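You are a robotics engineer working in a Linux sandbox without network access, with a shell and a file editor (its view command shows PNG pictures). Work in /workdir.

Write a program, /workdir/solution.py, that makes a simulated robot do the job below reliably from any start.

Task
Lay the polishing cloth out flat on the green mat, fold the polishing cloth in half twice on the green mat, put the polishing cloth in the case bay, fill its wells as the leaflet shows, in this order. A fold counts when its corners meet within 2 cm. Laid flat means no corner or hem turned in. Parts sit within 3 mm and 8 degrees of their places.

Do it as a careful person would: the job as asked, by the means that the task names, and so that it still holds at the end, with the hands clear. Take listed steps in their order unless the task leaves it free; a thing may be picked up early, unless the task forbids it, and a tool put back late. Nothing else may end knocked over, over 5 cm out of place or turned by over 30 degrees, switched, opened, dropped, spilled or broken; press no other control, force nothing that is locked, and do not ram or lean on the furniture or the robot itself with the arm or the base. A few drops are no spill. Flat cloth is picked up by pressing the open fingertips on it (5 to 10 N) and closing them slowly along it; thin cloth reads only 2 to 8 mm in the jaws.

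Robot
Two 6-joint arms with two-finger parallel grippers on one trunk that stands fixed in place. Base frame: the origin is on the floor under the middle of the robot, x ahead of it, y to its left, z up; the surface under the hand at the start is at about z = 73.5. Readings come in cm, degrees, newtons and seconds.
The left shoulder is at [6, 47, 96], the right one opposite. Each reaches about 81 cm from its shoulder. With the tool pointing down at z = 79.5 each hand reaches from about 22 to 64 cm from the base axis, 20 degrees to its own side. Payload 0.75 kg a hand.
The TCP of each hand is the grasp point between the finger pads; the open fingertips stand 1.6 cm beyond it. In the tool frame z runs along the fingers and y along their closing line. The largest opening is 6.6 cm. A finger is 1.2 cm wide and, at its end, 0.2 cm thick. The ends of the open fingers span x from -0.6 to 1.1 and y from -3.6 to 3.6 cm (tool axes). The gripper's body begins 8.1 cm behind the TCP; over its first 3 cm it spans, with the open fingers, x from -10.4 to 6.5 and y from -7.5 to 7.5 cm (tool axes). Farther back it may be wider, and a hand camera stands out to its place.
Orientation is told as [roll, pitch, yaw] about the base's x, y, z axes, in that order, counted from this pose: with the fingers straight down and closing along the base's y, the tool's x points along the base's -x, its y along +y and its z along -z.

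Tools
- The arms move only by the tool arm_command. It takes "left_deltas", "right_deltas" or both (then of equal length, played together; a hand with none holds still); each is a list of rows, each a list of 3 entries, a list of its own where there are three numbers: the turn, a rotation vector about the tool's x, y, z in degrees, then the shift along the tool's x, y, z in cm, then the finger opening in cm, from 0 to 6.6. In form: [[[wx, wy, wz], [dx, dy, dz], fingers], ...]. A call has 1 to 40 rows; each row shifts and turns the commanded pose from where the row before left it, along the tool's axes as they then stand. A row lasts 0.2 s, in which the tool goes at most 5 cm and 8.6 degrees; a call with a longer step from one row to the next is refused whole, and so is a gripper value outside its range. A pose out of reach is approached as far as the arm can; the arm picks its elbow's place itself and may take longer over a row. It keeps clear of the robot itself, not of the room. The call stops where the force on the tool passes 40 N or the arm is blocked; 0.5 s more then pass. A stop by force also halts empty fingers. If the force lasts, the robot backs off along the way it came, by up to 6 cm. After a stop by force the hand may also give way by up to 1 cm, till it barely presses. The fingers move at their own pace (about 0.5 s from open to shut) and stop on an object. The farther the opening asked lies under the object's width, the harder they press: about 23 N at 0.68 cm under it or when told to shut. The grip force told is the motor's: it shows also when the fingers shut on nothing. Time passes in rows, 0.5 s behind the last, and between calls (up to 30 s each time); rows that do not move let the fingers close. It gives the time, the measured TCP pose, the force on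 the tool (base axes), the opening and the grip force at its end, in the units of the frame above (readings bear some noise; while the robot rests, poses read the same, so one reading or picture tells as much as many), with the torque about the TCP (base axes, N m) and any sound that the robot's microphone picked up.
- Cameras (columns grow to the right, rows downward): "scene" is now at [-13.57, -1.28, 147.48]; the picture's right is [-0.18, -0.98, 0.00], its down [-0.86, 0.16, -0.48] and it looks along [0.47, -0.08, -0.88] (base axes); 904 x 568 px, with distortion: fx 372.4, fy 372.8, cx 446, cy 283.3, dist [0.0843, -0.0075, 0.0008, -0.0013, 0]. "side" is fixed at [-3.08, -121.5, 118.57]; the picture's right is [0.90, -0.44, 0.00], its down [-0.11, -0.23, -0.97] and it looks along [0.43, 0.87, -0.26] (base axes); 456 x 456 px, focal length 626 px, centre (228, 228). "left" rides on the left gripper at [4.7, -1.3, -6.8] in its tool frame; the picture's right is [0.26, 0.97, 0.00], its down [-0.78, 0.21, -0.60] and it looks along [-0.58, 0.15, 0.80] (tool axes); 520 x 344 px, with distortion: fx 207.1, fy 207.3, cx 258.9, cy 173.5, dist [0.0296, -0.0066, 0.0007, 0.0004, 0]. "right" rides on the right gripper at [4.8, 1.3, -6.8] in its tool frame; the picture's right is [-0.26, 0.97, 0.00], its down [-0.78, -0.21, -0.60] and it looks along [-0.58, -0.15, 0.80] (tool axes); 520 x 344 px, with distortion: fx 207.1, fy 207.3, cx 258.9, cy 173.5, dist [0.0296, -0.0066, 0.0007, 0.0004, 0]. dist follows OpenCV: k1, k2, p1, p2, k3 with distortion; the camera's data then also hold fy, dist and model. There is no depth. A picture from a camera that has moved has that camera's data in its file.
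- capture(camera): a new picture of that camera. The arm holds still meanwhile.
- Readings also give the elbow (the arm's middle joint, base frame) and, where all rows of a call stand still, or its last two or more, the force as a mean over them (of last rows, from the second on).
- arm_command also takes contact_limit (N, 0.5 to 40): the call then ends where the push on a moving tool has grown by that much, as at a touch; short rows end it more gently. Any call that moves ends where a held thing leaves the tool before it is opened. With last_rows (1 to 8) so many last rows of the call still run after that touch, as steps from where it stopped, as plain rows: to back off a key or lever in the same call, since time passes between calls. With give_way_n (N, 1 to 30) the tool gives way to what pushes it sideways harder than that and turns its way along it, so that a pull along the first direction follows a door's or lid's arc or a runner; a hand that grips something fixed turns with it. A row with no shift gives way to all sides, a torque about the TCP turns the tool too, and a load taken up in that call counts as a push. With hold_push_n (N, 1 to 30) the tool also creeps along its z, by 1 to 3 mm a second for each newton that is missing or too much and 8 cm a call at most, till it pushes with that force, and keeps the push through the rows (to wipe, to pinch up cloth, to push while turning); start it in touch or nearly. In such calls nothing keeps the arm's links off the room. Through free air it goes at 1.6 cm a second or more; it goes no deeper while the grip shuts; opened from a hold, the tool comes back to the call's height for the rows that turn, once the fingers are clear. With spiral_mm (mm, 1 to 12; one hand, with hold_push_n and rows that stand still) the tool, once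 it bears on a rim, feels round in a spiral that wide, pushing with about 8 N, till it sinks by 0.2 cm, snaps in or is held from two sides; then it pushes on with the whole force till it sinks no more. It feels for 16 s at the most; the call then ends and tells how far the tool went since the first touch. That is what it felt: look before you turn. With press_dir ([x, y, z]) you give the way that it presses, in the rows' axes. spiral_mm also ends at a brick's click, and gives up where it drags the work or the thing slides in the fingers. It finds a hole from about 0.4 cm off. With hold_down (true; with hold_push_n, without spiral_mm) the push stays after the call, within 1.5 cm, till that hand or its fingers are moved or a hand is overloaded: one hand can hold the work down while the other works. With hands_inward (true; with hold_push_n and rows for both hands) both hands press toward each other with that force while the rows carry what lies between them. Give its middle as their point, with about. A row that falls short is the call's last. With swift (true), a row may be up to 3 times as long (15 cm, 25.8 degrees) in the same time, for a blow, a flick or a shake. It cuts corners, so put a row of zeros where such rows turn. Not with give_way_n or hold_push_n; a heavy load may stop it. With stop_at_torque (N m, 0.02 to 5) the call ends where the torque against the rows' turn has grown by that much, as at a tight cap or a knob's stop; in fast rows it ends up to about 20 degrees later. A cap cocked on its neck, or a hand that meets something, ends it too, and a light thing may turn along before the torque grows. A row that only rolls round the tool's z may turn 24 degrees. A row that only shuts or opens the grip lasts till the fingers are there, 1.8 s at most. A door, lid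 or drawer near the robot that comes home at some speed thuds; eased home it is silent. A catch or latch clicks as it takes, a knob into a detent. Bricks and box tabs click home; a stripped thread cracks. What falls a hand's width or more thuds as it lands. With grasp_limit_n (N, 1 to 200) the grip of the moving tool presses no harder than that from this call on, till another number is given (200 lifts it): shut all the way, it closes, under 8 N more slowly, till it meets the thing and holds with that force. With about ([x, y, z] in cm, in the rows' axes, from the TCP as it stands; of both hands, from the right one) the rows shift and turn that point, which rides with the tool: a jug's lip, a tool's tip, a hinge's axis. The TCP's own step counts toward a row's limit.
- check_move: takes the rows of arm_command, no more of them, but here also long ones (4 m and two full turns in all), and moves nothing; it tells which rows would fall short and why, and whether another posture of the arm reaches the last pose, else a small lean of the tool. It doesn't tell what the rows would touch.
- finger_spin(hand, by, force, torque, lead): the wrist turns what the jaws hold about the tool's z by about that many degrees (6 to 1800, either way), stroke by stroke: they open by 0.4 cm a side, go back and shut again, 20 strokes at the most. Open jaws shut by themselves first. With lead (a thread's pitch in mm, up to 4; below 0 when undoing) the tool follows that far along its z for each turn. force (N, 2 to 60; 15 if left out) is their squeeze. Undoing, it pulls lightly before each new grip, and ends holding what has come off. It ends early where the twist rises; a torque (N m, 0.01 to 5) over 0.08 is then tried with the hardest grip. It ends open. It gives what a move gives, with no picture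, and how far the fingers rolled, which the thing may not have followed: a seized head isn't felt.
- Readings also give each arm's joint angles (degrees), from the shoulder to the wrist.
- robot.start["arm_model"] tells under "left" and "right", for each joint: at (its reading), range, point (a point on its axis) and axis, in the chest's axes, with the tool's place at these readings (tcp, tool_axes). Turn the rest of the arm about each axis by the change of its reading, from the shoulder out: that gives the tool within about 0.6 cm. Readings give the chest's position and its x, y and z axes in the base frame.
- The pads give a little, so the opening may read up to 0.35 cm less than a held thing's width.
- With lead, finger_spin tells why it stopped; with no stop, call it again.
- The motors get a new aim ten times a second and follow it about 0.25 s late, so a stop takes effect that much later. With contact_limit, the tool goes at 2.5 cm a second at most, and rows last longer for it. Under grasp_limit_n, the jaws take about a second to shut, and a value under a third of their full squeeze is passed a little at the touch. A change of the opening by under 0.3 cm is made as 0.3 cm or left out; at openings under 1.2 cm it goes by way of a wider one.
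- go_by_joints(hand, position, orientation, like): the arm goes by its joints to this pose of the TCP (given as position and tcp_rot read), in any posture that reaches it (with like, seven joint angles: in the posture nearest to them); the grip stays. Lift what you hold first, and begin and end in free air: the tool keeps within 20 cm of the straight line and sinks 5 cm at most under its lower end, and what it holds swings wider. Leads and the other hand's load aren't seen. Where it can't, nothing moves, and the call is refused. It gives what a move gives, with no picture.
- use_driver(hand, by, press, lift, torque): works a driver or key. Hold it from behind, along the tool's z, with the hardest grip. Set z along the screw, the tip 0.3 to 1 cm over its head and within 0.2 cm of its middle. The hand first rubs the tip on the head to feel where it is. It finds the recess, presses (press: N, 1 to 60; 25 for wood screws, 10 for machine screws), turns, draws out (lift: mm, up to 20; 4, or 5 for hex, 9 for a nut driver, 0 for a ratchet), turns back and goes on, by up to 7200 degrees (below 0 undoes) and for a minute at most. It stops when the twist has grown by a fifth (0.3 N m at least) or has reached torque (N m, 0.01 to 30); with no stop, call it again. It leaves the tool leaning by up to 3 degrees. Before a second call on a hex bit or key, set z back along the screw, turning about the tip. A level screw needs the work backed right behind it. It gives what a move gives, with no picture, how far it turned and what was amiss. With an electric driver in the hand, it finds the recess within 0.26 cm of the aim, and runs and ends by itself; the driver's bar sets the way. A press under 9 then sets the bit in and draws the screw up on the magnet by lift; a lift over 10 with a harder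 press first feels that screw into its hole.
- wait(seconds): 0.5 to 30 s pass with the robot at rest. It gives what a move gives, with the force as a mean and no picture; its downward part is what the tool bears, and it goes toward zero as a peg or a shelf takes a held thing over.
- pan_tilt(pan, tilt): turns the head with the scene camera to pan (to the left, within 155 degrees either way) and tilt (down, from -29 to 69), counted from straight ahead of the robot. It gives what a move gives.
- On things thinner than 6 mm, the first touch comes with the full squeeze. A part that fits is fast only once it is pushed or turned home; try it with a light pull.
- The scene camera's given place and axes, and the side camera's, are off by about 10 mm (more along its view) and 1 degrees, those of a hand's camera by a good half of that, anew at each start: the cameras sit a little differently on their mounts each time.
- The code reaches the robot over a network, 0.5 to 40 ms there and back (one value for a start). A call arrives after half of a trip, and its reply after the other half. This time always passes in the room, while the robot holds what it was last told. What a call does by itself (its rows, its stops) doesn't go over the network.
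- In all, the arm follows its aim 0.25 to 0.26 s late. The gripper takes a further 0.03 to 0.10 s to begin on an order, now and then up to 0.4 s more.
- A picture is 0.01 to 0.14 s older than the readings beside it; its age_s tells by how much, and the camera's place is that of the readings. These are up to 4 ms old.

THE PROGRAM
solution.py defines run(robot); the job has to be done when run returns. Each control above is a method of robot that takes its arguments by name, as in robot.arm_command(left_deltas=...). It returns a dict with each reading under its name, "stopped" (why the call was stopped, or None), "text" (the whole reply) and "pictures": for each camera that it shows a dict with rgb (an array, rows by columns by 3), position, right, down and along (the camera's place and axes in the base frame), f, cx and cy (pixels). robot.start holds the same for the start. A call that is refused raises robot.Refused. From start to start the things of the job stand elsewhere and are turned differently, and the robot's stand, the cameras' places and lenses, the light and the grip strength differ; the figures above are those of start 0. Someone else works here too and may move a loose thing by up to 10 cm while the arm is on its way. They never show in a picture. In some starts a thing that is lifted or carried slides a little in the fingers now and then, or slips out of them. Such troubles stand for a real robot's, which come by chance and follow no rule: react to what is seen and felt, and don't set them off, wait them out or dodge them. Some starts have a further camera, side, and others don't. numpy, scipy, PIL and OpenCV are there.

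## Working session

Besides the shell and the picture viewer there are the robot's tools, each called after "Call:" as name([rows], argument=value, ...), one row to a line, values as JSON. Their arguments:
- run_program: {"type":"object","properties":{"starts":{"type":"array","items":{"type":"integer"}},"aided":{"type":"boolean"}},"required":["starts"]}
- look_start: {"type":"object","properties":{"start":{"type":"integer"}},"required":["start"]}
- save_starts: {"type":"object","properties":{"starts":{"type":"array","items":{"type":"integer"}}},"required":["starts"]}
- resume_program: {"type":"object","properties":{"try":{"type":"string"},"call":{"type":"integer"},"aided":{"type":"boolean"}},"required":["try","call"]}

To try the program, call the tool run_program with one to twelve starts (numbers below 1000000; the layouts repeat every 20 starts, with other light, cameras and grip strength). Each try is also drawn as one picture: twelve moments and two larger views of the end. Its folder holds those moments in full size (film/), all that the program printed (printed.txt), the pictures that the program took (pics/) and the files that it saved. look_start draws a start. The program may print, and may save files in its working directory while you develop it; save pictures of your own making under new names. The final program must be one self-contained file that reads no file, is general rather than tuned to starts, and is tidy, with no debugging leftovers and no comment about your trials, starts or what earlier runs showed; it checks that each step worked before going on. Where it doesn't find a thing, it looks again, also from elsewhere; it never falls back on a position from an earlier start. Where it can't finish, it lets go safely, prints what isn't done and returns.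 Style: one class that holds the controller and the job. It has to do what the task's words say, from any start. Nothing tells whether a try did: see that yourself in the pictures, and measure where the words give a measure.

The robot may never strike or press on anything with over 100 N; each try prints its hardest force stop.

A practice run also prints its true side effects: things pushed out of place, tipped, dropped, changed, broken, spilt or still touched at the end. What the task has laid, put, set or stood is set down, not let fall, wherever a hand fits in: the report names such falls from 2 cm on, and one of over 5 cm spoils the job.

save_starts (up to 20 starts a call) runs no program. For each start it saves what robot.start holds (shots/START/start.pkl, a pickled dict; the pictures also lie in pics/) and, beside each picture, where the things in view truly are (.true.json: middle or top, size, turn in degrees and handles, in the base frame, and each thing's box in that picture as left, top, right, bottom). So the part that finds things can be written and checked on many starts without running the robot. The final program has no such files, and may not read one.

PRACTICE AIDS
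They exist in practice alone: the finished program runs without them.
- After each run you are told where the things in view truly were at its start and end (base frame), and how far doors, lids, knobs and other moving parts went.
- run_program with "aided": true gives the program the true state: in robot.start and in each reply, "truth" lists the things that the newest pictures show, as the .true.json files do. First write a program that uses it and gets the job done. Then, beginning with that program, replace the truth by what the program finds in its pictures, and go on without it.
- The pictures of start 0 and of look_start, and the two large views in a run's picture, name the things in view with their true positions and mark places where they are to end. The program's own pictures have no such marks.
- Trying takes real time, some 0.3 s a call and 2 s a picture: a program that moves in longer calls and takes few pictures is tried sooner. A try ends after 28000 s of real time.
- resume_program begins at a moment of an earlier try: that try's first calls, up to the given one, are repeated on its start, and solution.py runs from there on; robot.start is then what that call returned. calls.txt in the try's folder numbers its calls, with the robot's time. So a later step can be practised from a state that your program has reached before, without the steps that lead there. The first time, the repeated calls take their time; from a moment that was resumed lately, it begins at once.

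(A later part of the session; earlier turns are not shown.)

```bash
cd /workdir && cat src/45_flat.py; cat tmp/exp_d.py; cat rr.sh
```

```text
    # ----------------------------------------------------- laying it out flat

    def laying_line(self):
        """The y at which to lay the cloth, and the x up to which the hands then reach its far corners."""
        def rated(y):
            spot = self.corner_spot("right", {"tip": vec(self.mat[0] - 15.5, y - 15.5, MAT_Z), "yaw": 45}, INSET)
            x = self.farthest_hem(y)
            return (abs(y - self.mat[1]) + 4 * max(0, self.mat[0] + 12.5 - x)
                    + (20 if spot is None else abs(wrap(yaw_of(spot[1]) - 45, 180)) / 10)), y, x

        self.line = self.line or min(map(rated, self.mat[1] + np.arange(-2.4, 2.5, 0.8)))[1:]
        return self.line

    def farthest_hem(self, y):
        """The x up to which both hands can stroke out the far corners of a cloth whose middle is at y."""
        for x in self.mat[0] + np.arange(13, -2, -0.5):
            points = {h: vec(x - 0.9, y + SIDE[h] * (CLOTH / 2 - 0.9), MAT_Z) for h in HANDS}
            if all(self.stroke_between(h, point, point) for h, point in points.items()):
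                break
        return x

    def square_corners(self, sight):
        """The corners of a cloth that lies about square: far left, near left, near right, far right."""
        return [self.box_corner(sight, way) for way in (45, 135, 225, 315)]

    def is_flat(self, sight, lenience=0):
        corners = self.square_corners(sight)
        tips = np.array([c["tip"] for c in corners])
        hems = norm(tips - np.roll(tips, 1, 0))
        self.trace("flat? area %.0f hems %s angles %s blunt %s over %.1f" % (sight["area"], hems.round(1), np.round([c["angle"] for c in corners]), np.round([c["blunt"] for c in corners], 1), self.overhang(sight)), [])
        return (sight["area"] > 862 - 15 * lenience and hems.min() > 28.5 - lenience / 2
                and all(60 < c["angle"] < 105 and c["blunt"] < 0.8 + lenience / 4 for c in corners)
                and self.overhang(sight) < 0.6 + lenience and abs(wrap(heading(tips[0] - tips[1]))) < 15)

    def is_nearly_flat(self, sight, pulled):
        """Whether pulling the far corners would do: they lie a little short, or the whole cloth lies too near."""
        corners = self.square_corners(sight)
        tips = np.array([c["tip"] for c in corners])
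        hanging = tips[:, 0] < self.mat[0] - TABLE_EDGE + 1.5
        if hanging.any() and sight["area"] > max(600, 0.74 * np.prod(sight["sides"])):
            return True
        return (sight["area"] > (0.85 * np.prod(sight["sides"]) if hanging.any() else 740)
                and norm(tips - np.roll(tips, 1, 0))[[0, 2]].min() > 24.5
                and tips[[0, 3], 0].min() > min(self.mat[0] + 3.5, self.laying_line()[1] - 5)
                and all(hanging[i] or self.corner_doubt(corners[i]) < 1.5 for i in (1, 2))
                and all(self.own_doubt(c) < 2.5 and not (pulled and c["angle"] > 105) for c in corners[::3]))

    def held_doubts(self, corner):
        """The doubts with which this corner was taken, if a hand has just let go of it."""
        return [doubt for point, doubt in self.let_go_at if norm((corner["tip"] - point)[:2]) < 3.2]

    def tries_at(self, corner):
        return sum(norm(corner["tip"] - tip) < 1.5 for tip in self.tried)

    def own_doubt(self, corner):
        """Like corner_doubt, but a good corner stays trusted however the fingers have bent it."""
        return min([self.corner_doubt(corner), 4] + [max(doubt, 0.9) for doubt in self.held_doubts(corner)])

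    def drawing_goal(self):
        return vec(np.clip(self.mat[0] - 13, 34, 39), np.clip(self.mat[1] - 12, -5, 4), MAT_Z)

    def drag(self, hand, lift):
        """Bring the held corner down at the drawing goal, so that the cloth trails behind it.

        With lift, the cloth is first hung up and taken out over the mat.
        """
        goal = self.drawing_goal()
        if lift:
            point, yaw, _ = self.station(hand)
            run = self.on_mat(11, TABLE_END - 3) - goal if hand == "left" else vec(17, 14, 0)
            height = 36 if hand == "left" else 42
            tops = [goal + UP * height + run * share for share in np.arange(1, 0, -0.1)]
            top = next((p for p in tops if self.leaning(hand, p + toward(45) * 2, yaw, 30) is not None), tops[-1])
            self.carry([{hand: (at_height(point, MAT_Z + height), yaw, 0)}, {hand: (top, yaw, 30)}])
        back = heading(self.aim(hand)[0] - goal)
        self.carry([{hand: self.held_station(hand, at_height(goal + toward(back) * gap, z), back)}
                    for gap, z in ((6, MAT_Z + 3), (2.5, MAT_Z + 0.8), (0, MAT_Z + 0.3))])
        self.trace("dragged", [hand])

    def draw_out(self, sight):
        """Draw the cloth across the mat by one corner, which straightens the hems that meet there.

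        Best is a corner that points at the goal from afar, since the rest then stays behind and opens out.
        """
        goal = self.drawing_goal()

        def must_lift(hand, corner):
            way = corner["tip"] - goal
            return hand == "right" or norm(way) < 12 or abs(wrap(heading(way) - corner["yaw"])) > 110

        def cost(option):
            hand, c = option
            place = 5 if must_lift(hand, c) else max(0, (c["tip"] - goal) @ vec(1, 0.8, 0) - 14) / 6
            return min(self.corner_doubt(c), 4) + (hand == "right") + 3 * self.tries_at(c) + place

        options = [(h, c) for c in sight["corners"] for h in HANDS if self.corner_spot(h, c, INSET)]
        if not options or self.surface(sight["outline"].mean(0)) == FLOOR_Z:
            return self.open_square(sight)
        hand, corner = min(options, key=cost)
        self.trace("draw out %s" % (corner["tip"] - self.mat), [])
        if self.take_corners({hand: corner}):
            self.drag(hand, must_lift(hand, corner))

    def hem_to_take(self, sight, wish, weight):
        """The two corners that look most like the ends of one hem: (cost, corners, way); or None.

        The way is 1 where the cloth lies ahead of that hem and -1 where behind; one against the wish costs weight.
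        """
        options = []
        for left, right in permutations(sight["corners"], 2):
            hem = left["tip"] - right["tip"]
            if norm(hem) < 16 or abs(wrap(heading(hem) - 90)) > 75:
                continue
            line = right["tip"] + hem * np.linspace(0.1, 0.9, 9)[:, None]
            astray = norm(line[:, None] - sight["outline"]).min(1).max()
            way = -np.sign(np.cross(hem, sight["outline"].mean(0) - right["tip"])[2])
            cost = (sum(self.own_doubt(c) + 2 * self.tries_at(c) for c in (left, right)) + astray / 4
                    + max((28.5 - norm(hem)) / 3, min((norm(hem) - 29.5) * 1.2, 5), 0) + weight * (way != wish)
                    + 1.5 * (not self.held_doubts(left) + self.held_doubts(right)))
            options.append((cost, {"left": left, "right": right}, way))
        options.sort(key=lambda option: option[0])
        return next((option for option in options if self.corner_spots(option[1], TIP_INSET)), None)

    def hem_stations(self, x, y, height, span, way, least=0):
        """Both hands on a hem that lies across at x, with the cloth toward way (1 ahead, -1 behind).

        A span wider than a hem reaches out to the left, away from the parts.
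        """
        y += max(0, span - CLOTH) / 2
        return {h: self.held_station(h, vec(x, y + SIDE[h] * span / 2, MAT_Z + height), -SIDE[h] * (90 - 45 * way),
                                     least) for h in HANDS}

    def laying_path(self, span, way, brim):
        """The stations that lay the cloth down from its hanging height, trailing toward way; or None.

        Trailing behind, it is let down beside the table and drawn up over the edge, which smooths it. Trailing
        ahead, it is swung out and drawn a long way, which unrolls whatever is turned under; the held hem may
        end up to brim beyond the table's edge.
        """
        (y, farthest), height, x = self.laying_line(), CLOTH + 4 + 1.5 * way, self.mat[0]
        far, brink = min(x + 10.5, farthest - 2), x - TABLE_EDGE - 4
        nearest = next(at for at in np.arange(TRUNK_X + 1, x, 0.5)
                       if all(self.leaning(h, vec(at - 0.5, y + SIDE[h] * 14, MAT_Z + 1)) is not None for h in HANDS))
        for short in np.arange(0, 15, 0.5):
            if way < 0:
                steps = ((x - 14, height, 25), (brink, height, 10), (brink, 20, 0), (brink + 12, 10, 0),
                         (far - short - 9, 3.5, 0), (far - short + 0.3, 1.8, 0), (far - short, 0.3, 0))
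            else:
                out = x + 15 - short
                near = max(nearest, brink + max(6.5 - 2 * max(0, short - 1.5), 4 - brim))
                steps = ((out - 12, height, 25), (out, height, 25), (out - 10, 26, 20), (near + 8, 10, 0),
                         (near + 2, 4, 0), (near, 1.2, 0))
            path = [self.hem_stations(at, y, z, span, way, lean) for at, z, lean in steps]
            if self.ways_along(path[:2], 1) and self.ways_along(path[-2:], 1) and self.ways_along(path, 2):
                return path
        return None

    def lay_out(self, corners, way, brim=0):
        """Hang the cloth from two corners and lay it down trailing toward way; gives the way it was laid, or 0.

        Where they prove not to be the ends of a hem, it is drawn over the table's edge to bare true corners.
        """
        path = self.take_corners(corners, TIP_INSET) and self.laying_path(CLOTH - 1, way, brim)
        if not path:
            return 0
        x, y, height = (path[0]["left"][0] + path[0]["right"][0]) / 2 - UP * (MAT_Z - 0.5)
        lifted = {h: (point + UP * 4, yaw, lean) for h, (point, yaw, lean) in zip(HANDS, map(self.station, HANDS))}
        gap = min(self.hand_gap() - 0.5, 25.5)
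        if not (self.carry([lifted, self.hem_stations(x, y, CLOTH - 7, min(gap, 24), way, 25)], 3.5)
                and self.carry([self.hem_stations(x, y, height, gap, way, 25)], 1.4)):
            return 0
        span = self.draw_taut(lambda span: self.hem_stations(x, y, height, span, way, 25), gap + 1, 41.5, 3.45 + 0.35 * way)
        self.trace("hang %.1f way %d" % (span, way), HANDS)
        way = way if 25 < span < 31.5 else -1
        path = self.holds_all() and self.laying_path(span + 0.8, way, brim)
        legs = path and (((path[:3], 3), (path[3:], 2.2)) if way < 0 else ((path[:1], 1), (path[1:3], 4.6), (path[3:], 2.2)))
        if not (legs and all(self.carry(*leg) and self.holds_all() for leg in legs)):
            return 0
        self.trace("laid", HANDS)
        self.let_go(*HANDS, opening=3.6)
        return way

    def stroke_between(self, hand, start, end):
        """How the shut fingertips can stroke the mat from start to end: (start, axes, end); or None."""
        far = max(start, end, key=lambda p: norm(p - self.shoulder[hand])) - UP * 1.2
        out = self.bearing(hand, far)
        for change in sorted(range(-90, 91, 30), key=abs):
            leaning = [turn(toward(out - 90) * lean) @ tool_axes(out + change) for lean in range(0, 47, 3)]
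            leaning = [axes for axes in leaning if self.reaches(hand, far, axes, 1.5)]
            axes = next((axes for margin in (4, 2.5, 1.5) for axes in leaning if self.reaches(hand, far, axes, margin)), None)
            if axes is not None and min(self.clearance(p, axes, 0) for p in (start, end)) > 0.8:
                return start + UP * (0.1 + 0.49 * np.sin(np.radians(lean_of(axes)))), axes, end
        return None

    def corner_stroke(self, hand, corner, near, goal):
        """The stroke (start, axes, end) that brings a far corner to goal; None if there is none.

        Where the corner is out of reach, the fingertips push it ahead from a place on the side hem toward near.
        """
        inward = toward(-135 * SIDE[hand]) * 1.3
        for back, short in [(0, 0), (0, 0.4), (0, 0.8)] + [(back, 0.4) for back in np.arange(1.5, 20, 1.5)]:
            aside = vec(0, -SIDE[hand] * min(back / 10, 0.7), 0)
            start = inward + aside + unit(near - corner["tip"]) * back if back else toward(corner["yaw"]) * 1.3
            stroke = self.stroke_between(hand, at_height(corner["tip"] + start, MAT_Z),
                                         goal + inward + aside - vec(back + short, 0, 0))
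            if stroke is not None:
                return stroke
        return None

    def stroke(self, plan):
        """Press the shut fingertips on the cloth and slide them along {hand: (start, axes, end)}."""
        self.approach({h: (point + UP * 4.5, axes) for h, (point, axes, _) in plan.items()}, 0)
        self.touch_down({h: plan[h][:2] for h in plan})
        self.correct_touch({h: plan[h][:2] for h in plan}, 0.45)
        self.slide({h: plan[h][2] for h in plan})
        self.lift_off(*plan)

    def stroke_corners(self, corners, stroke_for):
        """Look closely at {hand: corner}, then stroke each as stroke_for(hand, corner) plans it."""
        plan = {h: stroke_for(h, corners[h]) for h in HANDS}
        if None in plan.values():
            return
        self.approach({h: (point + UP * 6, axes) for h, (point, axes, _) in plan.items()}, OPEN)
        corners = {h: self.corner_from_hand(h, corners[h]) for h in HANDS}
        if None not in corners.values():
            plan = {h: stroke_for(h, corners[h]) or plan[h] for h in HANDS}
            self.trace("strokes %s" % [((p - self.mat)[:2].round(1), (e - self.mat)[:2].round(1)) for p, _, e in plan.values()], [])
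            self.stroke(plan)

    def pull_corners(self, sight):
        """Stroke the far corners out to where they belong, which draws the whole cloth onto the mat.

        Where that is out of reach, corners that have just been let go are first smoothed as far as the hands get.
        """
        far_left, near_left, near_right, far_right = self.square_corners(sight)
        near = {"left": near_left["tip"], "right": near_right["tip"]}
        middle = vec(np.clip(max(tip[0] for tip in near.values()) + CLOTH + 0.2, self.mat[0] + 12.4, self.mat[0] + 17),
                     np.clip((near["left"] + near["right"])[1] / 2, self.mat[1] - 2.4, self.mat[1] + 2), MAT_Z)
        if self.held_doubts(far_right) and self.laying_line()[1] < self.mat[0] + 12:
            middle[:2] = self.laying_line()[::-1]
        self.let_go_at = []
        corners = {h: dict(corner, tip=min(sight["outline"], key=lambda p: norm(p - corner["tip"])))
                   for h, corner in zip(HANDS, (far_left, far_right))}
        self.stroke_corners(corners, lambda h, corner: self.corner_stroke(
            h, corner, near[h], middle + vec(0, SIDE[h] * (CLOTH / 2 + 0.1), 0)))

    def is_rucked(self, sight):
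        """Whether the far corners have been pushed far enough, but the near ones have followed too far."""
        tips = np.array([corner["tip"] for corner in self.square_corners(sight)]) - self.mat
        return (self.laying_line()[1] < self.mat[0] + 12 and tips[::3, 0].min() > 11
                and norm(tips[::3] - tips[1:3]).min() < CLOTH - 1.4)

    def draw_back(self, sight):
        """Stroke the near corners back, which takes the ruck out."""
        far_left, near_left, near_right, far_right = self.square_corners(sight)
        goals = {"left": far_left["tip"] - vec(CLOTH, 0, 0), "right": far_right["tip"] - vec(CLOTH, 0, 0)}
        self.stroke_corners({"left": near_left, "right": near_right}, lambda h, corner: self.stroke_between(
            h, *(at_height(tip + toward(-45 * SIDE[h]) * 1.8, MAT_Z) for tip in (corner["tip"], goals[h]))))

    def spread_sides(self, sight):
        """Stroke the side hems apart a little behind the far corners, which opens the pleats left by the fingers."""
        far_left, near_left, near_right, far_right = (corner["tip"] for corner in self.square_corners(sight))
        across = unit(near_left - near_right)

        def strokes(edges):
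            plan = {}
            for h, edge in edges.items():
                start = at_height(edge - across * SIDE[h] * 1.3, MAT_Z)
                end = start + across * (((near_left + near_right) / 2 - start) @ across + SIDE[h] * (CLOTH / 2 - 0.9))
                plan[h] = self.stroke_between(h, start, end)
            return None if None in plan.values() else plan

        places = [{"left": far_left + unit(near_left - far_left) * back, "right": far_right + unit(near_right - far_right) * back}
                  for back in (6, 7.5, 4.5, 9, 11)]
        edges = next(filter(strokes, places), None)
        if edges is None:
            return
        self.approach({h: (point + UP * 6, axes) for h, (point, axes, _) in strokes(edges).items()}, OPEN)
        found = {h: self.edge_near(self.look_placed(h), edges[h], -across * SIDE[h]) for h in HANDS}
        if all(edge is not None for edge in found.values()):
            plan = strokes(found) or strokes(edges)
            if plan:
                self.trace("spread %s" % [((p - self.mat)[:2].round(1), (e - self.mat)[:2].round(1)) for p, _, e in plan.values()], [])
                self.stroke(plan)

    @staticmethod
    def is_doubled(sight):
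        """Whether the cloth lies folded once, however rumpled, with its fold from left to right."""
        return sight["area"] > 330 and sight["sides"][0] < 19.5 and np.ptp(sight["outline"][:, 0]) < 21

    def open_strip(self, sight):
        """Stroke a once folded cloth's upper corners back and lay it out by the lower ones; gives as lay_out does."""
        corners = {h: self.box_corner(sight, 45 * SIDE[h]) for h in HANDS}
        plan = {h: self.stroke_between(h, *(at_height(corners[h]["tip"] + toward(-135 * SIDE[h]) * inset, MAT_Z)
                                            for inset in (3, 6.8))) for h in HANDS}
        if None not in plan.values():
            self.stroke(plan)
        return self.lay_out(corners, -1)

    def open_square(self, sight):
        """Hang a twice folded cloth up, best by the top layer of its open corner, and draw it out."""
        corners = sorted((self.box_corner(sight, self.fold_heading + way) for way in (135, 225, 45, 315)), key=self.tries_at)
        for corner, inset, hand in product(corners, (2.3, 3.5, 5, 8, 11), HANDS):
            if all(self.corner_spot(hand, corner, inset + more) for more in (0, 0.8)):
                if self.take_corners({hand: corner}, inset):
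                    self.drag(hand, True)
                return

    def unfold(self, sight):
        """Open a cloth that lies folded; gives the way that it was laid out, or 0."""
        laid = 0
        if sight["area"] < 330:
            self.open_square(sight)
        elif self.is_doubled(sight):
            laid = self.open_strip(sight)
        self.put_down()
        return laid

    def smooth(self, laid, lenience):
        """Stroke the cloth for as long as it is nearly flat and gains by it; gives (the last sight, whether to stop there)."""
        scores, pulls = [], 0
        while True:
            sight = self.see_cloth()
            if sight is None or self.is_flat(sight, min(lenience + max(0, pulls - 1) / 2, 1.5)):
                return sight, True
            scores.append(sight["area"] - 15 * max(0, self.overhang(sight)))
            if sum(np.diff(scores) < 8) > 2 or len(scores) > 8 or not self.is_nearly_flat(sight, pulls):
                return sight, False
            if laid and min(c["angle"] for c in self.square_corners(sight)[::3]) < 77:
                laid = 0
                self.spread_sides(sight)
            elif self.is_rucked(sight):
                self.draw_back(sight)
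            else:
                pulls += 1
                self.pull_corners(sight)

    def lay_flat(self, laid):
        """Lay the cloth out till it is seen to lie flat on the mat; gives that sight, or None.

        laid is the way that it has just been laid out, or 0.
        """
        ways = [laid]
        for attempt in range(LAYINGS):
            sight, over = self.smooth(ways[-1], attempt // 4 / 2)
            if over:
                return sight
            hem = None if self.is_doubled(sight) else self.hem_to_take(sight, -ways[-1] or -1, 6 if ways[-1] else 2)
            self.trace("hem %s" % (hem and (round(hem[0], 1), hem[2]),), [])
            if hem and hem[0] < (13 if self.tried else 2.5) and ways[-2:] != [hem[2]] * 2:
                ways.append(self.lay_out(*hem[1:], np.clip((sight["area"] - 550) / 25, -2, 7)))
            else:
                ways.append(0)
                self.draw_out(sight)
            self.put_down()
        return None
import sys; sys.path.insert(0,'/workdir')
from dev import *
from dev import print
import traceback
class Timeout(Exception): pass
class X(Dev):
    LIMIT=720
    across=0
    def see_cloth(s):
        if s.robot.clock>s.LIMIT: raise Timeout()
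        s.sight=super().see_cloth(); return s.sight
    def is_flat(s,sight,lenience=0):
        r=super().is_flat(sight,lenience)
        if r: report(s,'flat@%.0f'%s.robot.clock,sight)
        return r
    def trace(s,tag,hands):
        super().trace(tag,hands)
        if tag.startswith('hang '): s.span=tag.split()[1]
        if tag=='pinch': s.ops='/'.join('%.2f'%s.reading[h+'_opening'] for h in hands)
    def draw_out(s,sight): print('R draw'); return super().draw_out(sight)
    def open_strip(s,sight): print('R unfold-strip'); return super().open_strip(sight)
    def open_square(s,sight): s.ops='-'; super().open_square(sight); print('R unfold-square',s.ops,'@%.0f'%s.robot.clock)
    def lay_out(s,c,way,*a): s.span="-"; r=super().lay_out(c,way,*a); print('R',('AB'[int(r>0)] if r else 'AB'[int(way>0)]+'-fail')+'@%.0f%s/%s'%(s.robot.clock,'(b)' if r and r!=way else '',s.span)); return r
    def spread_sides(s,sight): print('R spread'); return super().spread_sides(sight)
    def pull_corners(s,sight): print('R pull'); return super().pull_corners(sight)
    def attempt(s,step,*a):
        res=[]; s.ops='-'; n=step.__name__; limit,s.LIMIT=s.LIMIT,1e9 if n!='fold_once' else s.LIMIT
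        r=super().attempt(lambda *x:res.append(step(*x)),*a); s.LIMIT=limit; c=s.corners()
        sp='' if c is None or n=='fold_once' or r is None or r['area']>330 else 'SP %.2f'%norm(c[:,None]-c[None]).max()
        print('R',n,res[0],s.ops,r and 'a%.0f %s'%(r['area'],np.round(r['sides'],1)),sp,'@%.0f #%d'%(s.robot.clock,s.k-1))
        if c is None or r is None: return r
        if n in ("fold_once","lay_strip_anew"): c=c[np.argsort(c[:,1])]; print('fold1 gaps',norm(c[0]-c[1]).round(1),norm(c[2]-c[3]).round(1))
        if n=='fold_again' and res[0]: d=(c-c.mean(0))@turn(UP*s.across); print('square along',d[:,0].round(1),'out',d[:,1].round(1))
        return r
    def corners_meet(s):
        r=super().corners_meet(); save_pic(s,s.last_camera,'bay%02d'%s.k); print('R MEET',r); return r
    def release_part(s):
        super().release_part(); cam=s.look('right')
        pickle.dump((s.name,dict(cam,rgb=np.clip(cam['rgb'],0,255).astype(np.uint8)),{k:v for k,v in s.__dict__.items() if k not in('robot','last_camera','sight','scene_cam') and not callable(v)},s.robot.truth),open(f'rel_{len(glob.glob("rel_*.pkl")):02d}.pkl','wb'))
    def fill_well(s,name):
        s.name=name; s.LIMIT=1e9; t=s.robot.clock; r=super().fill_well(name); s.park(); cam=s.snap(name)
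        ts=[t for t in s.robot.truth or [] if t['name']==(name if 'filter' not in name else 'colour filter')]
        tt=min(ts,key=lambda t:norm((np.array(t['centre'])+s.offset()-s.seat(name))[:2])) if ts else None
        print('R part',name,r,'%.0fs'%(s.robot.clock-t),'true foot',tt and (tt['foot_top_z'][0],tt['tilt']))
        return r
class Y(X):
    def corners_meet(s): return super().corners_meet() and START%2==1 and s.robot.clock<420
def run(robot):
    s=Dev(robot); s.__class__=Y
    try: s.work()
    except Timeout: print('R timeout')
    except Exception: print(traceback.format_exc())
    finally: s.held=None; s.look_away()
for r in runs/$1_*; do echo "${r#*start}: $(grep -a -E '^(\[[0-9]+\] )?R |Traceback|^fold1 gaps' $r/log.txt | grep -a -v '^R gaps' | sed 's/^\[[0-9]*\] //; s/^R //; s/ t=[0-9.]*//; s/lnrf.*//; s/true foot.*//; s/square at.*/sq/; s/^fold1 gaps/g/; s/ from \[.*//; s/lay_strip_anew/ANEW/; s/fold_once/F1/; s/fold_again/F2/; s/stow_cloth/stow/; s/^stands.*//' | grep -a -v '^p \|^$' | tr '\n' '|' | cut -c1-${2:-1500})"; echo; done
```

```bash
cd /workdir && cat dev.py | head -120; grep -a -A14 "^\(\[[0-9]*\] \)\?far " runs/120_start801/log.txt | cut -c1-260 | head -50
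```

```text
import glob,sys,time,pickle
_src=''.join(open(f).read() for f in sorted(glob.glob('/workdir/src/[0-9]*.py')))
exec(compile(_src,'/workdir/tmp/all.py','exec'))
try: open('/workdir/tmp/all.py','w').write(_src)
except OSError: pass
np.set_printoptions(precision=2,suppress=True,linewidth=200)
def rpy(R): return Rotation.from_matrix(R@TOOL_DOWN).as_euler('xyz',degrees=True)
import builtins
def print(*a,**k):
    with open('log.txt','a') as f: builtins.print(*a,**k,file=f)
class Spy:
    """Robot wrapper that keeps the truth and prints stops."""
    def __init__(s,robot):
        s.r=robot; s.start=robot.start; s.Refused=robot.Refused; s.truth=robot.start.get('truth'); s.n=0; s.clock=0
    def __getattr__(s,name):
        def call(**kw):
            r=getattr(s.r,name)(**kw); s.n+=1; s.clock=r.get('clock',s.clock)
            if name=='capture' and 'truth' in r: s.truth=r['truth']
            if r.get('stopped'): print(f'  [{s.n}] STOP',r['stopped'][:160])
            if name=='arm_command':
                for l in r['text'].split('\n'):
                    if not l.startswith(('left_','right_','clock','chest','head','left joints allow','right joints allow','truth','stops so far')) and not r.get('stopped') and l.strip(): print(f'  [{s.n}] TEXT',l[:250])
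            return r
        return call
class Dev(Job):
    def __init__(s,robot):
        super().__init__(Spy(robot)); s.k=0
    def thing(s,name):
        for t in s.robot.truth or []:
            if t['name']==name: return t
    def show(s,h,tag=''):
        r=s.reading; p,R=s.pose(h); a,B=s.aim(h)
        print(f"[{s.robot.n}] {tag} t={r['clock']} {h} aim {a} {rpy(B).round()} off {p-a} F {r[h+'_ft_force']} op {r[h+'_opening']} gf {r[h+'_grip_force']}")
    def offset(s):
        t=s.thing('green mat'); return s.mat-np.array(t['top']) if t else np.zeros(3)
    def corners(s):
        t=s.thing('polishing cloth'); return t and np.array(t['own_corners'])+s.offset()
    def topview(s,cam,x0=-26,x1=24,y0=-44,y1=46,res=0.125,z=73.8):
        X=np.stack(np.meshgrid(np.arange(x1,x0,-res)+s.mat[0],np.arange(y1,y0,-res)+s.mat[1],[z],indexing='ij'),-1)[:,:,0]
        im=np.clip(s.sample(cam['rgb'],s.project(cam,X)),0,255).astype(np.uint8)[...,::-1].copy()
        return im,lambda p:(int((s.mat[1]+y1-p[1])/res),int((s.mat[0]+x1-p[0])/res))
    def snap(s,tag,cam=None,marks=()):
        cam=cam or s.look('scene'); im,px=s.topview(cam); c=s.corners(); t=s.thing('polishing cloth')
        if c is not None:
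            for i,p in enumerate(c): cv2.circle(im,px(p),2,(255,0,0),-1); cv2.putText(im,str(i),px(p),0,.5,(255,255,255))
            print(f'[{s.robot.n}] SNAP {s.k} {tag} t={s.robot.clock}',(c-s.mat).round(1).tolist(),'top',t['top_z'],'open',t['lies_open'])
        for p,d in marks: cv2.circle(im,px(p),5,(0,255,255) if d<1.2 else (0,0,255),1)
        cv2.putText(im,f'{s.k} {tag}',(3,16),0,.6,(0,255,255),2); cv2.imwrite(f'top_{s.k:02d}.png',im)
        pickle.dump((tag,dict(cam,rgb=np.clip(cam['rgb'],0,255).astype(np.uint8)),s.mat,s.mat_axes,c,t),open(f'snap_{s.k:02d}.pkl','wb')); s.k+=1
        pickle.dump(({k:v for k,v in s.__dict__.items() if k not in('robot','scene_cam','last_camera') and not callable(v)},s.robot.n,s.robot.truth),open(f'state_{s.k-1:02d}.pkl','wb'))
        return cam
    @classmethod
    def restore(cls,robot,folder,k):
        s=cls.__new__(cls); d,n,t=pickle.load(open(f'/workdir/runs/{folder}/state_{k:02d}.pkl','rb')); s.__dict__.update(dict(dict(places={},seated=[],case=None,case_axes=np.eye(3),held=None,lean=0,lowest_at=None,true_corner=False),**d)); s.robot=Spy(robot); s.robot.n=n; s.robot.truth=t
        for h in HANDS:
            if norm(s.pose(h)[0]-s.aim(h)[0])>3: s.command[h]=s.read_tcp(h)
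        return s
    def setup(s):
        s.park(); assert s.calibrate_head()
        for h in HANDS: assert s.calibrate_arm(h); print(h,s.mount[h][0]-s.told_mount[h][0],[e for _,e in s.arm_errors[h]])
        print('mat',s.mat,rotvec(s.mat_axes),'offset',s.offset(),'head',s.head_error,s.gains)
    def side(s,tag):
        try: cv2.imwrite(f'side_{tag}.png',np.asarray(s.robot.capture(camera='side')['pictures']['side']['rgb'])[...,::-1])
        except Exception as e: pass
    def trace(s,tag,hands):
        r=s.reading
        print(f"[{s.robot.n}] {tag} t={r['clock']}",*[f"| {h[0]} at {(s.pose(h)[0]-s.mat).round(1)} lag {(s.aim(h)[0]-s.pose(h)[0]).round(1)} yaw {yaw_of(s.pose(h)[1]):.0f} lean {np.degrees(np.arccos(-s.pose(h)[1][2,2])):.0f} F {r[h+'_ft_force']} op {r[h+'_opening']} gf {r[h+'_grip_force']}" for h in hands])
        if tag in ('hang',): s.side(f'{s.robot.n:03d}')
    def scene_views(s):
        for cam in super().scene_views():
            s.scene_cam=cam; yield cam
    def see_cloth(s):
        r=super().see_cloth(); cam=s.scene_cam
        s.snap('see',cam,[(k['tip'],s.corner_doubt(k)) for k in r['corners']] if r else ())
        if r: print('    area %.0f sides %.1f %.1f over %.1f'%(r['area'],*r['sides'],s.overhang(r)),*[f"| {(k['tip']-s.mat)[:2].round(1)} y{k['yaw']:.0f} a{k['angle']:.0f} b{k['blunt']:.1f} r{k['runs'][0]:.0f},{k['runs'][1]:.0f} d{s.corner_doubt(k):.1f}" for k in r['corners'][:4]])
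        return r
    def shot(s,h,tag,centre=None,half=55,zoom=3):
        """Upright close-up from a hand's camera, saved as cu_NN.png."""
        cam=s.look(h); c=s.project(cam,s.pose(h)[0] if centre is None else centre)
        im=cv2.getRectSubPix(np.clip(255*(cam['rgb']/255)**0.7,0,255).astype(np.uint8),(2*half,2*half),tuple(np.clip(c,0,519).astype(float)))[::-1,::-1,::-1]
        im=cv2.resize(im,(250,250),interpolation=cv2.INTER_CUBIC); cv2.putText(im,tag,(3,14),0,.45,(0,255,255))
        cv2.imwrite(f'cu_{len(glob.glob("cu_*.png")):02d}.png',im)
    def look_away(s):
        s.park(); s.robot.pan_tilt(pan=150,tilt=-20)
def variant():
    import os
    n=len(glob.glob('/workdir/tmp/var_*')); open(f'/workdir/tmp/var_{n}','w').close(); return n
def near(cs,p): return min(cs,key=lambda k:norm((k['tip']-p)[:2]))
def view(s,name,tag,centre,half=14):
    """Crop of half cm round a point from any camera, saved as a close-up."""
    cam=s.camera_of(s.robot.capture(camera=name)['pictures'][name]) if name=='side' else s.look(name)
    c=s.project(cam,centre); n=int(cam['lens'][0,0]*half/((centre-cam['at'])@cam['axes'][:,2]))
    im=cv2.getRectSubPix(np.clip(255*(cam['rgb']/255)**0.8,0,255).astype(np.uint8),(2*n,2*n),tuple(c.astype(float)))[...,::-1]
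    if name in HANDS: im=im[::-1,::-1]
    im=cv2.resize(im,(250,250),interpolation=cv2.INTER_CUBIC); cv2.putText(im,tag,(3,14),0,.45,(0,255,255))
    cv2.imwrite(f'cu_{len(glob.glob("cu_*.png")):02d}.png',im)
def spread(s):
    c=s.corners(); print('SPREAD 3d %.2f 2d %.2f'%(norm(c[:,None]-c[None]).max(),norm((c[:,None]-c[None])[...,:2]).max()))
def truth(s):
    s.robot.capture(camera='scene'); return s.corners()
def save_pic(s,cam,tag):
    pickle.dump((dict(cam,rgb=np.clip(cam['rgb'],0,255).astype(np.uint8)),s.mat,s.mat_axes,s.corners(),s.reading[cam['name']+'_opening'] if cam['name'] in HANDS else 0),open(f'pic_{tag}.pkl','wb'))
def _debug(s,name,tag):
    cam=s.last_camera; im=np.clip(255*(cam['rgb']/255)**0.8,0,255).astype(np.uint8)[...,::-1].copy(); im=cv2.resize(im,None,fx=2,fy=2,interpolation=cv2.INTER_CUBIC)
    dot=lambda P,c:[cv2.circle(im,tuple((q*2+.5).round().astype(int).tolist()),0,c,-1) for q in np.clip(s.project(cam,P),-9,999)]
    for e in s.case_edges(cam): dot(e[0],(0,255,255))
    p,R=s.pose_behind(cam); f,a=p+R@s.held[0],R@s.held[1]; ring=np.array([turn(a*t)@unit(np.cross(a,vec(1,0,0))) for t in range(0,360,10)])
    for z,r,_ in PARTS[name].get("rings",((0,1.2,0),(8.8,.2,0))): dot(f+a*z+ring*r,(255,0,255))
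    im=im[::-1,::-1][190:,330:730].copy(); cv2.putText(im,name+' '+tag,(3,14),0,.5,(0,255,255)); cv2.imwrite(f'cu_{len(glob.glob("cu_*.png")):02d}.png',im)
    pickle.dump((name,tag,dict(cam,rgb=np.clip(cam['rgb'],0,255).astype(np.uint8)),{k:v for k,v in s.__dict__.items() if k not in('robot','last_camera','scene_cam') and not callable(v)}),open(f'dbg_{len(glob.glob("dbg_*.pkl")):02d}.pkl','wb'))
Dev.debug=_debug
def parts_truth(s):
    s.robot.capture(camera='scene'); c=s.thing('optics care case')
    print('case',c and (c['centre'],c['yaw']),*[(t['name'][:7],(np.array(t['centre'])-(c['centre'] if c else 0))[:2].round(1).tolist(),t['foot_top_z'][0],t['tilt']) for t in s.robot.truth if t['name'] in ('lens spray','dust blower','swab tube','dusting brush','grease pot','colour filter')])
def jac(s,h):
    m=s.robot.start['arm_model'][h]; q=np.array(s.reading[h+'_joint angles'])-m['at']; R=np.eye(3); t=np.zeros(3); cols=[]; p=s.read_tcp(h)[0]-s.robot.start['chest position']
    for i in range(7):
        a=R@np.array(m['axis'][i],float); o=R@np.array(m['point'][i],float)+t
        if i!=2: cols.append(np.r_[np.cross(a,p-o)*np.pi/180,a])
        D=turn(a*q[i]); R=D@R; t=D@(t-o)+o
[198] far left scene [-2.58 -1.87  0.1 ] [-17.57  -2.43   0.1 ] t=253.1
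[214] slid 1.9,15 1.8,9 1.0,8 0.5,7 0.4,8 0.3,9 0.2,10  t=266.2 | l at [-5.9 -2.2  0.2] lag [-2.6 -1.1 -1.2] yaw 4 lean 2 F [7.9, 1.1, 7.6] op 4.62 gf 1.4
[217] R bare 1.80 t=270.1
[219] hem [-2.96 -1.89  0.1 ] fold [-17.74  -2.44   0.1 ] width 14.79 t=271.9
[229] miss [array([-0.08, -0.05]), array([-0.41, -0.75])] t=279.6
[230] miss [array([-0.07, -0.05]), array([-0.11,  0.23])] t=282.2
[231] down off [array([0.07, 0.05, 0.04]), array([ 0.07, -0.22,  0.06])] t=284.5 | l at [-3.  -1.8  0.1] lag [-0.3  0.3 -1.3] yaw 2 lean 0 F [-6.4, 4.6, 13.6] op 4.29 gf 0.1 | r at [-17.1  -2.6   0.5] lag [-0.8 -0.2 -1.9] yaw 22 lean 42 F [-5.0, -15.0, 15.0] o
R p l0.20 r0.20
[234] pinch t=288.4 | l at [-3.2 -1.5  1.3] lag [ 0.2 -0.4  1.4] yaw 2 lean 1 F [6.0, -3.8, -5.7] op 0.2 gf 19.2 | r at [-16.7  -3.1   1.5] lag [-0.4  0.7  1.5] yaw 22 lean 40 F [4.0, 10.0, -7.6] op 0.2 gf 29.1
[239] SNAP 7 see t=297.4 [[-2.6, 11.1, 0.1], [-4.0, -14.9, 0.1], [-4.0, -15.4, 0.2], [-4.0, 11.6, 0.2]] top 76.5 open 0.43
    area 384 sides 16.0 27.2 over -0.4 | [ -3.7 -15.3] y131 a89 b0.4 r29,15 d0.2 | [-18.1 -13.8] y38 a96 b0.2 r15,11 d0.3 | [-2.3 11.4] y-139 a98 b0.4 r11,28 d0.7 | [-16.9  11.8] y-50 a79 b0.8 r30,10 d1.7
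R fold_again False 0.20/0.20 a384 [16.  27.2]  @297 #7
R unfold-strip
[249] miss [array([0.02, 0.06]), array([-0.32, -0.18])] t=309.3
[253] slid 3.7,18/3.9,13 3.7,14/3.7,13 1.2,11/1.3,10 0.8,8  t=313.3 | l at [-7.   6.4  0.2] lag [-2.5 -0.7 -1.2] yaw -29 lean 2 F [11.9, -1.0, 10.1] op 0.0 gf 23.0 | r at [ -8.4 -10.6   0.3] lag [-3.7  0.6 -2.3] yaw 55 lean 24 F [11.5, 6.9, 8.0] op 0.0 gf 20.0
```

```bash
cd /workdir && ls runs | cut -d_ -f1 | uniq -c | tr '\n' ' ' | tail -c 900; echo; ls runs/120_start801 | head -30; grep -n "def take_strip" -A60 tmp/50_fold_sweep.py | head -110; nproc
```

```text
      1 047       1 048       1 049       1 050       1 051       1 052       1 053       1 054       1 055       1 056       1 057       1 058       1 059       1 060       1 061       1 062       1 063       1 064       1 065       1 066       3 067       1 068       7 069       1 070       1 071       1 072       1 073       1 074       1 075       1 076       6 077       8 078       6 079       8 080       8 081       1 082       1 083       1 084       1 085       1 086       1 087       1 088       1 089       1 090       1 091       1 092      12 093       1 094      12 095      12 096       1 097       1 098       1 099       1 100       1 101      12 102      12 103      12 104      12 105      12 106      12 107      12 108      12 109      12 110      12 111      12 112      12 113      12 114       1 115       1 116       1 117       1 118      12 119      12 120      12 121 
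calls.txt
film
film.png
log.txt
pics
printed.txt
snap_00.pkl
snap_01.pkl
snap_02.pkl
snap_03.pkl
snap_04.pkl
snap_05.pkl
snap_06.pkl
snap_07.pkl
snap_08.pkl
snap_09.pkl
snap_10.pkl
snap_11.pkl
snap_12.pkl
snap_13.pkl
solution.py
state_00.pkl
state_01.pkl
state_02.pkl
state_03.pkl
state_04.pkl
state_05.pkl
state_06.pkl
state_07.pkl
state_08.pkl
160:    def take_strip(self, sight):
161-        """Take the once folded cloth across its middle; gives the heading from its fold to its hems, or None."""
162-        hem, fold = ((self.box_corner(sight, way)["tip"] + self.box_corner(sight, -way)["tip"]) / 2 for way in (45, 135))
163-        edges = self.strip_edges(hem, fold)
164-        spots = self.strip_spots(edges)[1]
165-        if spots is None:
166-            return None
167-        self.trace("R spots %s" % ["%.0f/%.0f" % (yaw_of(a), lean_of(a)) for _, a in spots.values()], [])
168-        self.approach({h: (point + vec(0, 7 * SIDE[h], 12), axes) for h, (point, axes) in spots.items()}, OPEN)
169-        for h in HANDS:
170-            self.look_placed(h)
171-        for _ in range(2):
172-            hands = [h for h in HANDS if not self.holds(h)]
173-            self.play(self.route([{h: (spots[h][0] + UP * 4.5, spots[h][1], self.GAP) for h in hands}] * 3, 3))
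174-            for h in hands:
175-                edge = self.edge_near(self.look(h), *edges[h])
176-                spots[h] = (spots[h][0] + (0 if edge is None else edge - edges[h][0]), spots[h][1])
177-                edges[h] = (edges[h][0] if edge is None else edge, edges[h][1])
178-            if self.sweep({h: spots[h] for h in hands}, {h: edges[h][1] for h in hands}):
179-                return heading(hem - fold)
180-        return None
181-
182-    def fold_again(self, sight):
183-        """Hang the once folded cloth up by its middle and lay it down with the new fold toward the case."""
184-        taken = self.take_strip(sight)
185-        if taken is None:
186-            return False
187-        held = {h: self.aim(h) for h in HANDS}
188-        middle = (held["left"][0] + held["right"][0]) / 2
189-        near = min(HANDS, key=lambda h: held[h][0] @ toward(taken))
190-        held[near] = (held[near][0], turn(toward(taken - 90) * 20) @ held[near][1])
191-        self.trace("apart %.1f" % self.hands_apart(held["left"], held["right"]), HANDS)
192-
193-        def poses(centre, across, z, wish=0):
194-            rotation, way = turn(UP * (across - taken)), {}
195-            for h, (point, axes) in held.items():
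196-                point = at_height(centre, MAT_Z + z) + rotation @ at_height(point - middle, 0)
197-                rolls = sorted(range(-45, 46, 3), key=lambda roll: abs(roll - wish))
198-                rolled = (turn(toward(across) * roll) @ rotation @ axes for roll in rolls)
199-                way[h] = (point, next((axes for axes in rolled if self.reaches(h, point, axes, 1.7)), None), None)
200-            return way
201-
202-        def possible(ways):
203-            return all(all(way[h][1] is not None for h in HANDS) and self.hands_apart(*(way[h][:2] for h in HANDS)) > 1
204-                       for way in ways)
205-
206-        def path(end, across):
207-            return [poses(end + toward(across + 90) * back, across, z, ROLL * share)
208-                    for back, z, share in ((13, 18.5, 0), (18, 16.5, 0), (10.5, 8.3, 0.5), (5, 3.5, 1), (0, 1.4, 1))]
209-
210-        def cost(place):
211-            end, across = place
212-            square = np.array([end + toward(across) * side + toward(across + 90) * back for side in (-8, 8) for back in (-0.5, 15.2)])
213-            if np.abs((square - self.mat) @ self.mat_axes)[:, :2].max() > MAT / 2 - 0.2:
214-                return np.inf
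215-            last = poses(end, across, 1.4, ROLL)
216-            if not possible([last]) or self.level_spot("right", end + toward(across + 90) * 1.5, across, 0, 10) is None:
217-                return np.inf
218-            room = min(self.clearance(*last[h][:2], 3) for h in HANDS)
219-            rolls = [rotvec(last[h][1] @ (turn(UP * (across - taken)) @ held[h][1]).T) @ toward(across) for h in HANDS]
220-            self.rolls = rolls
2
```

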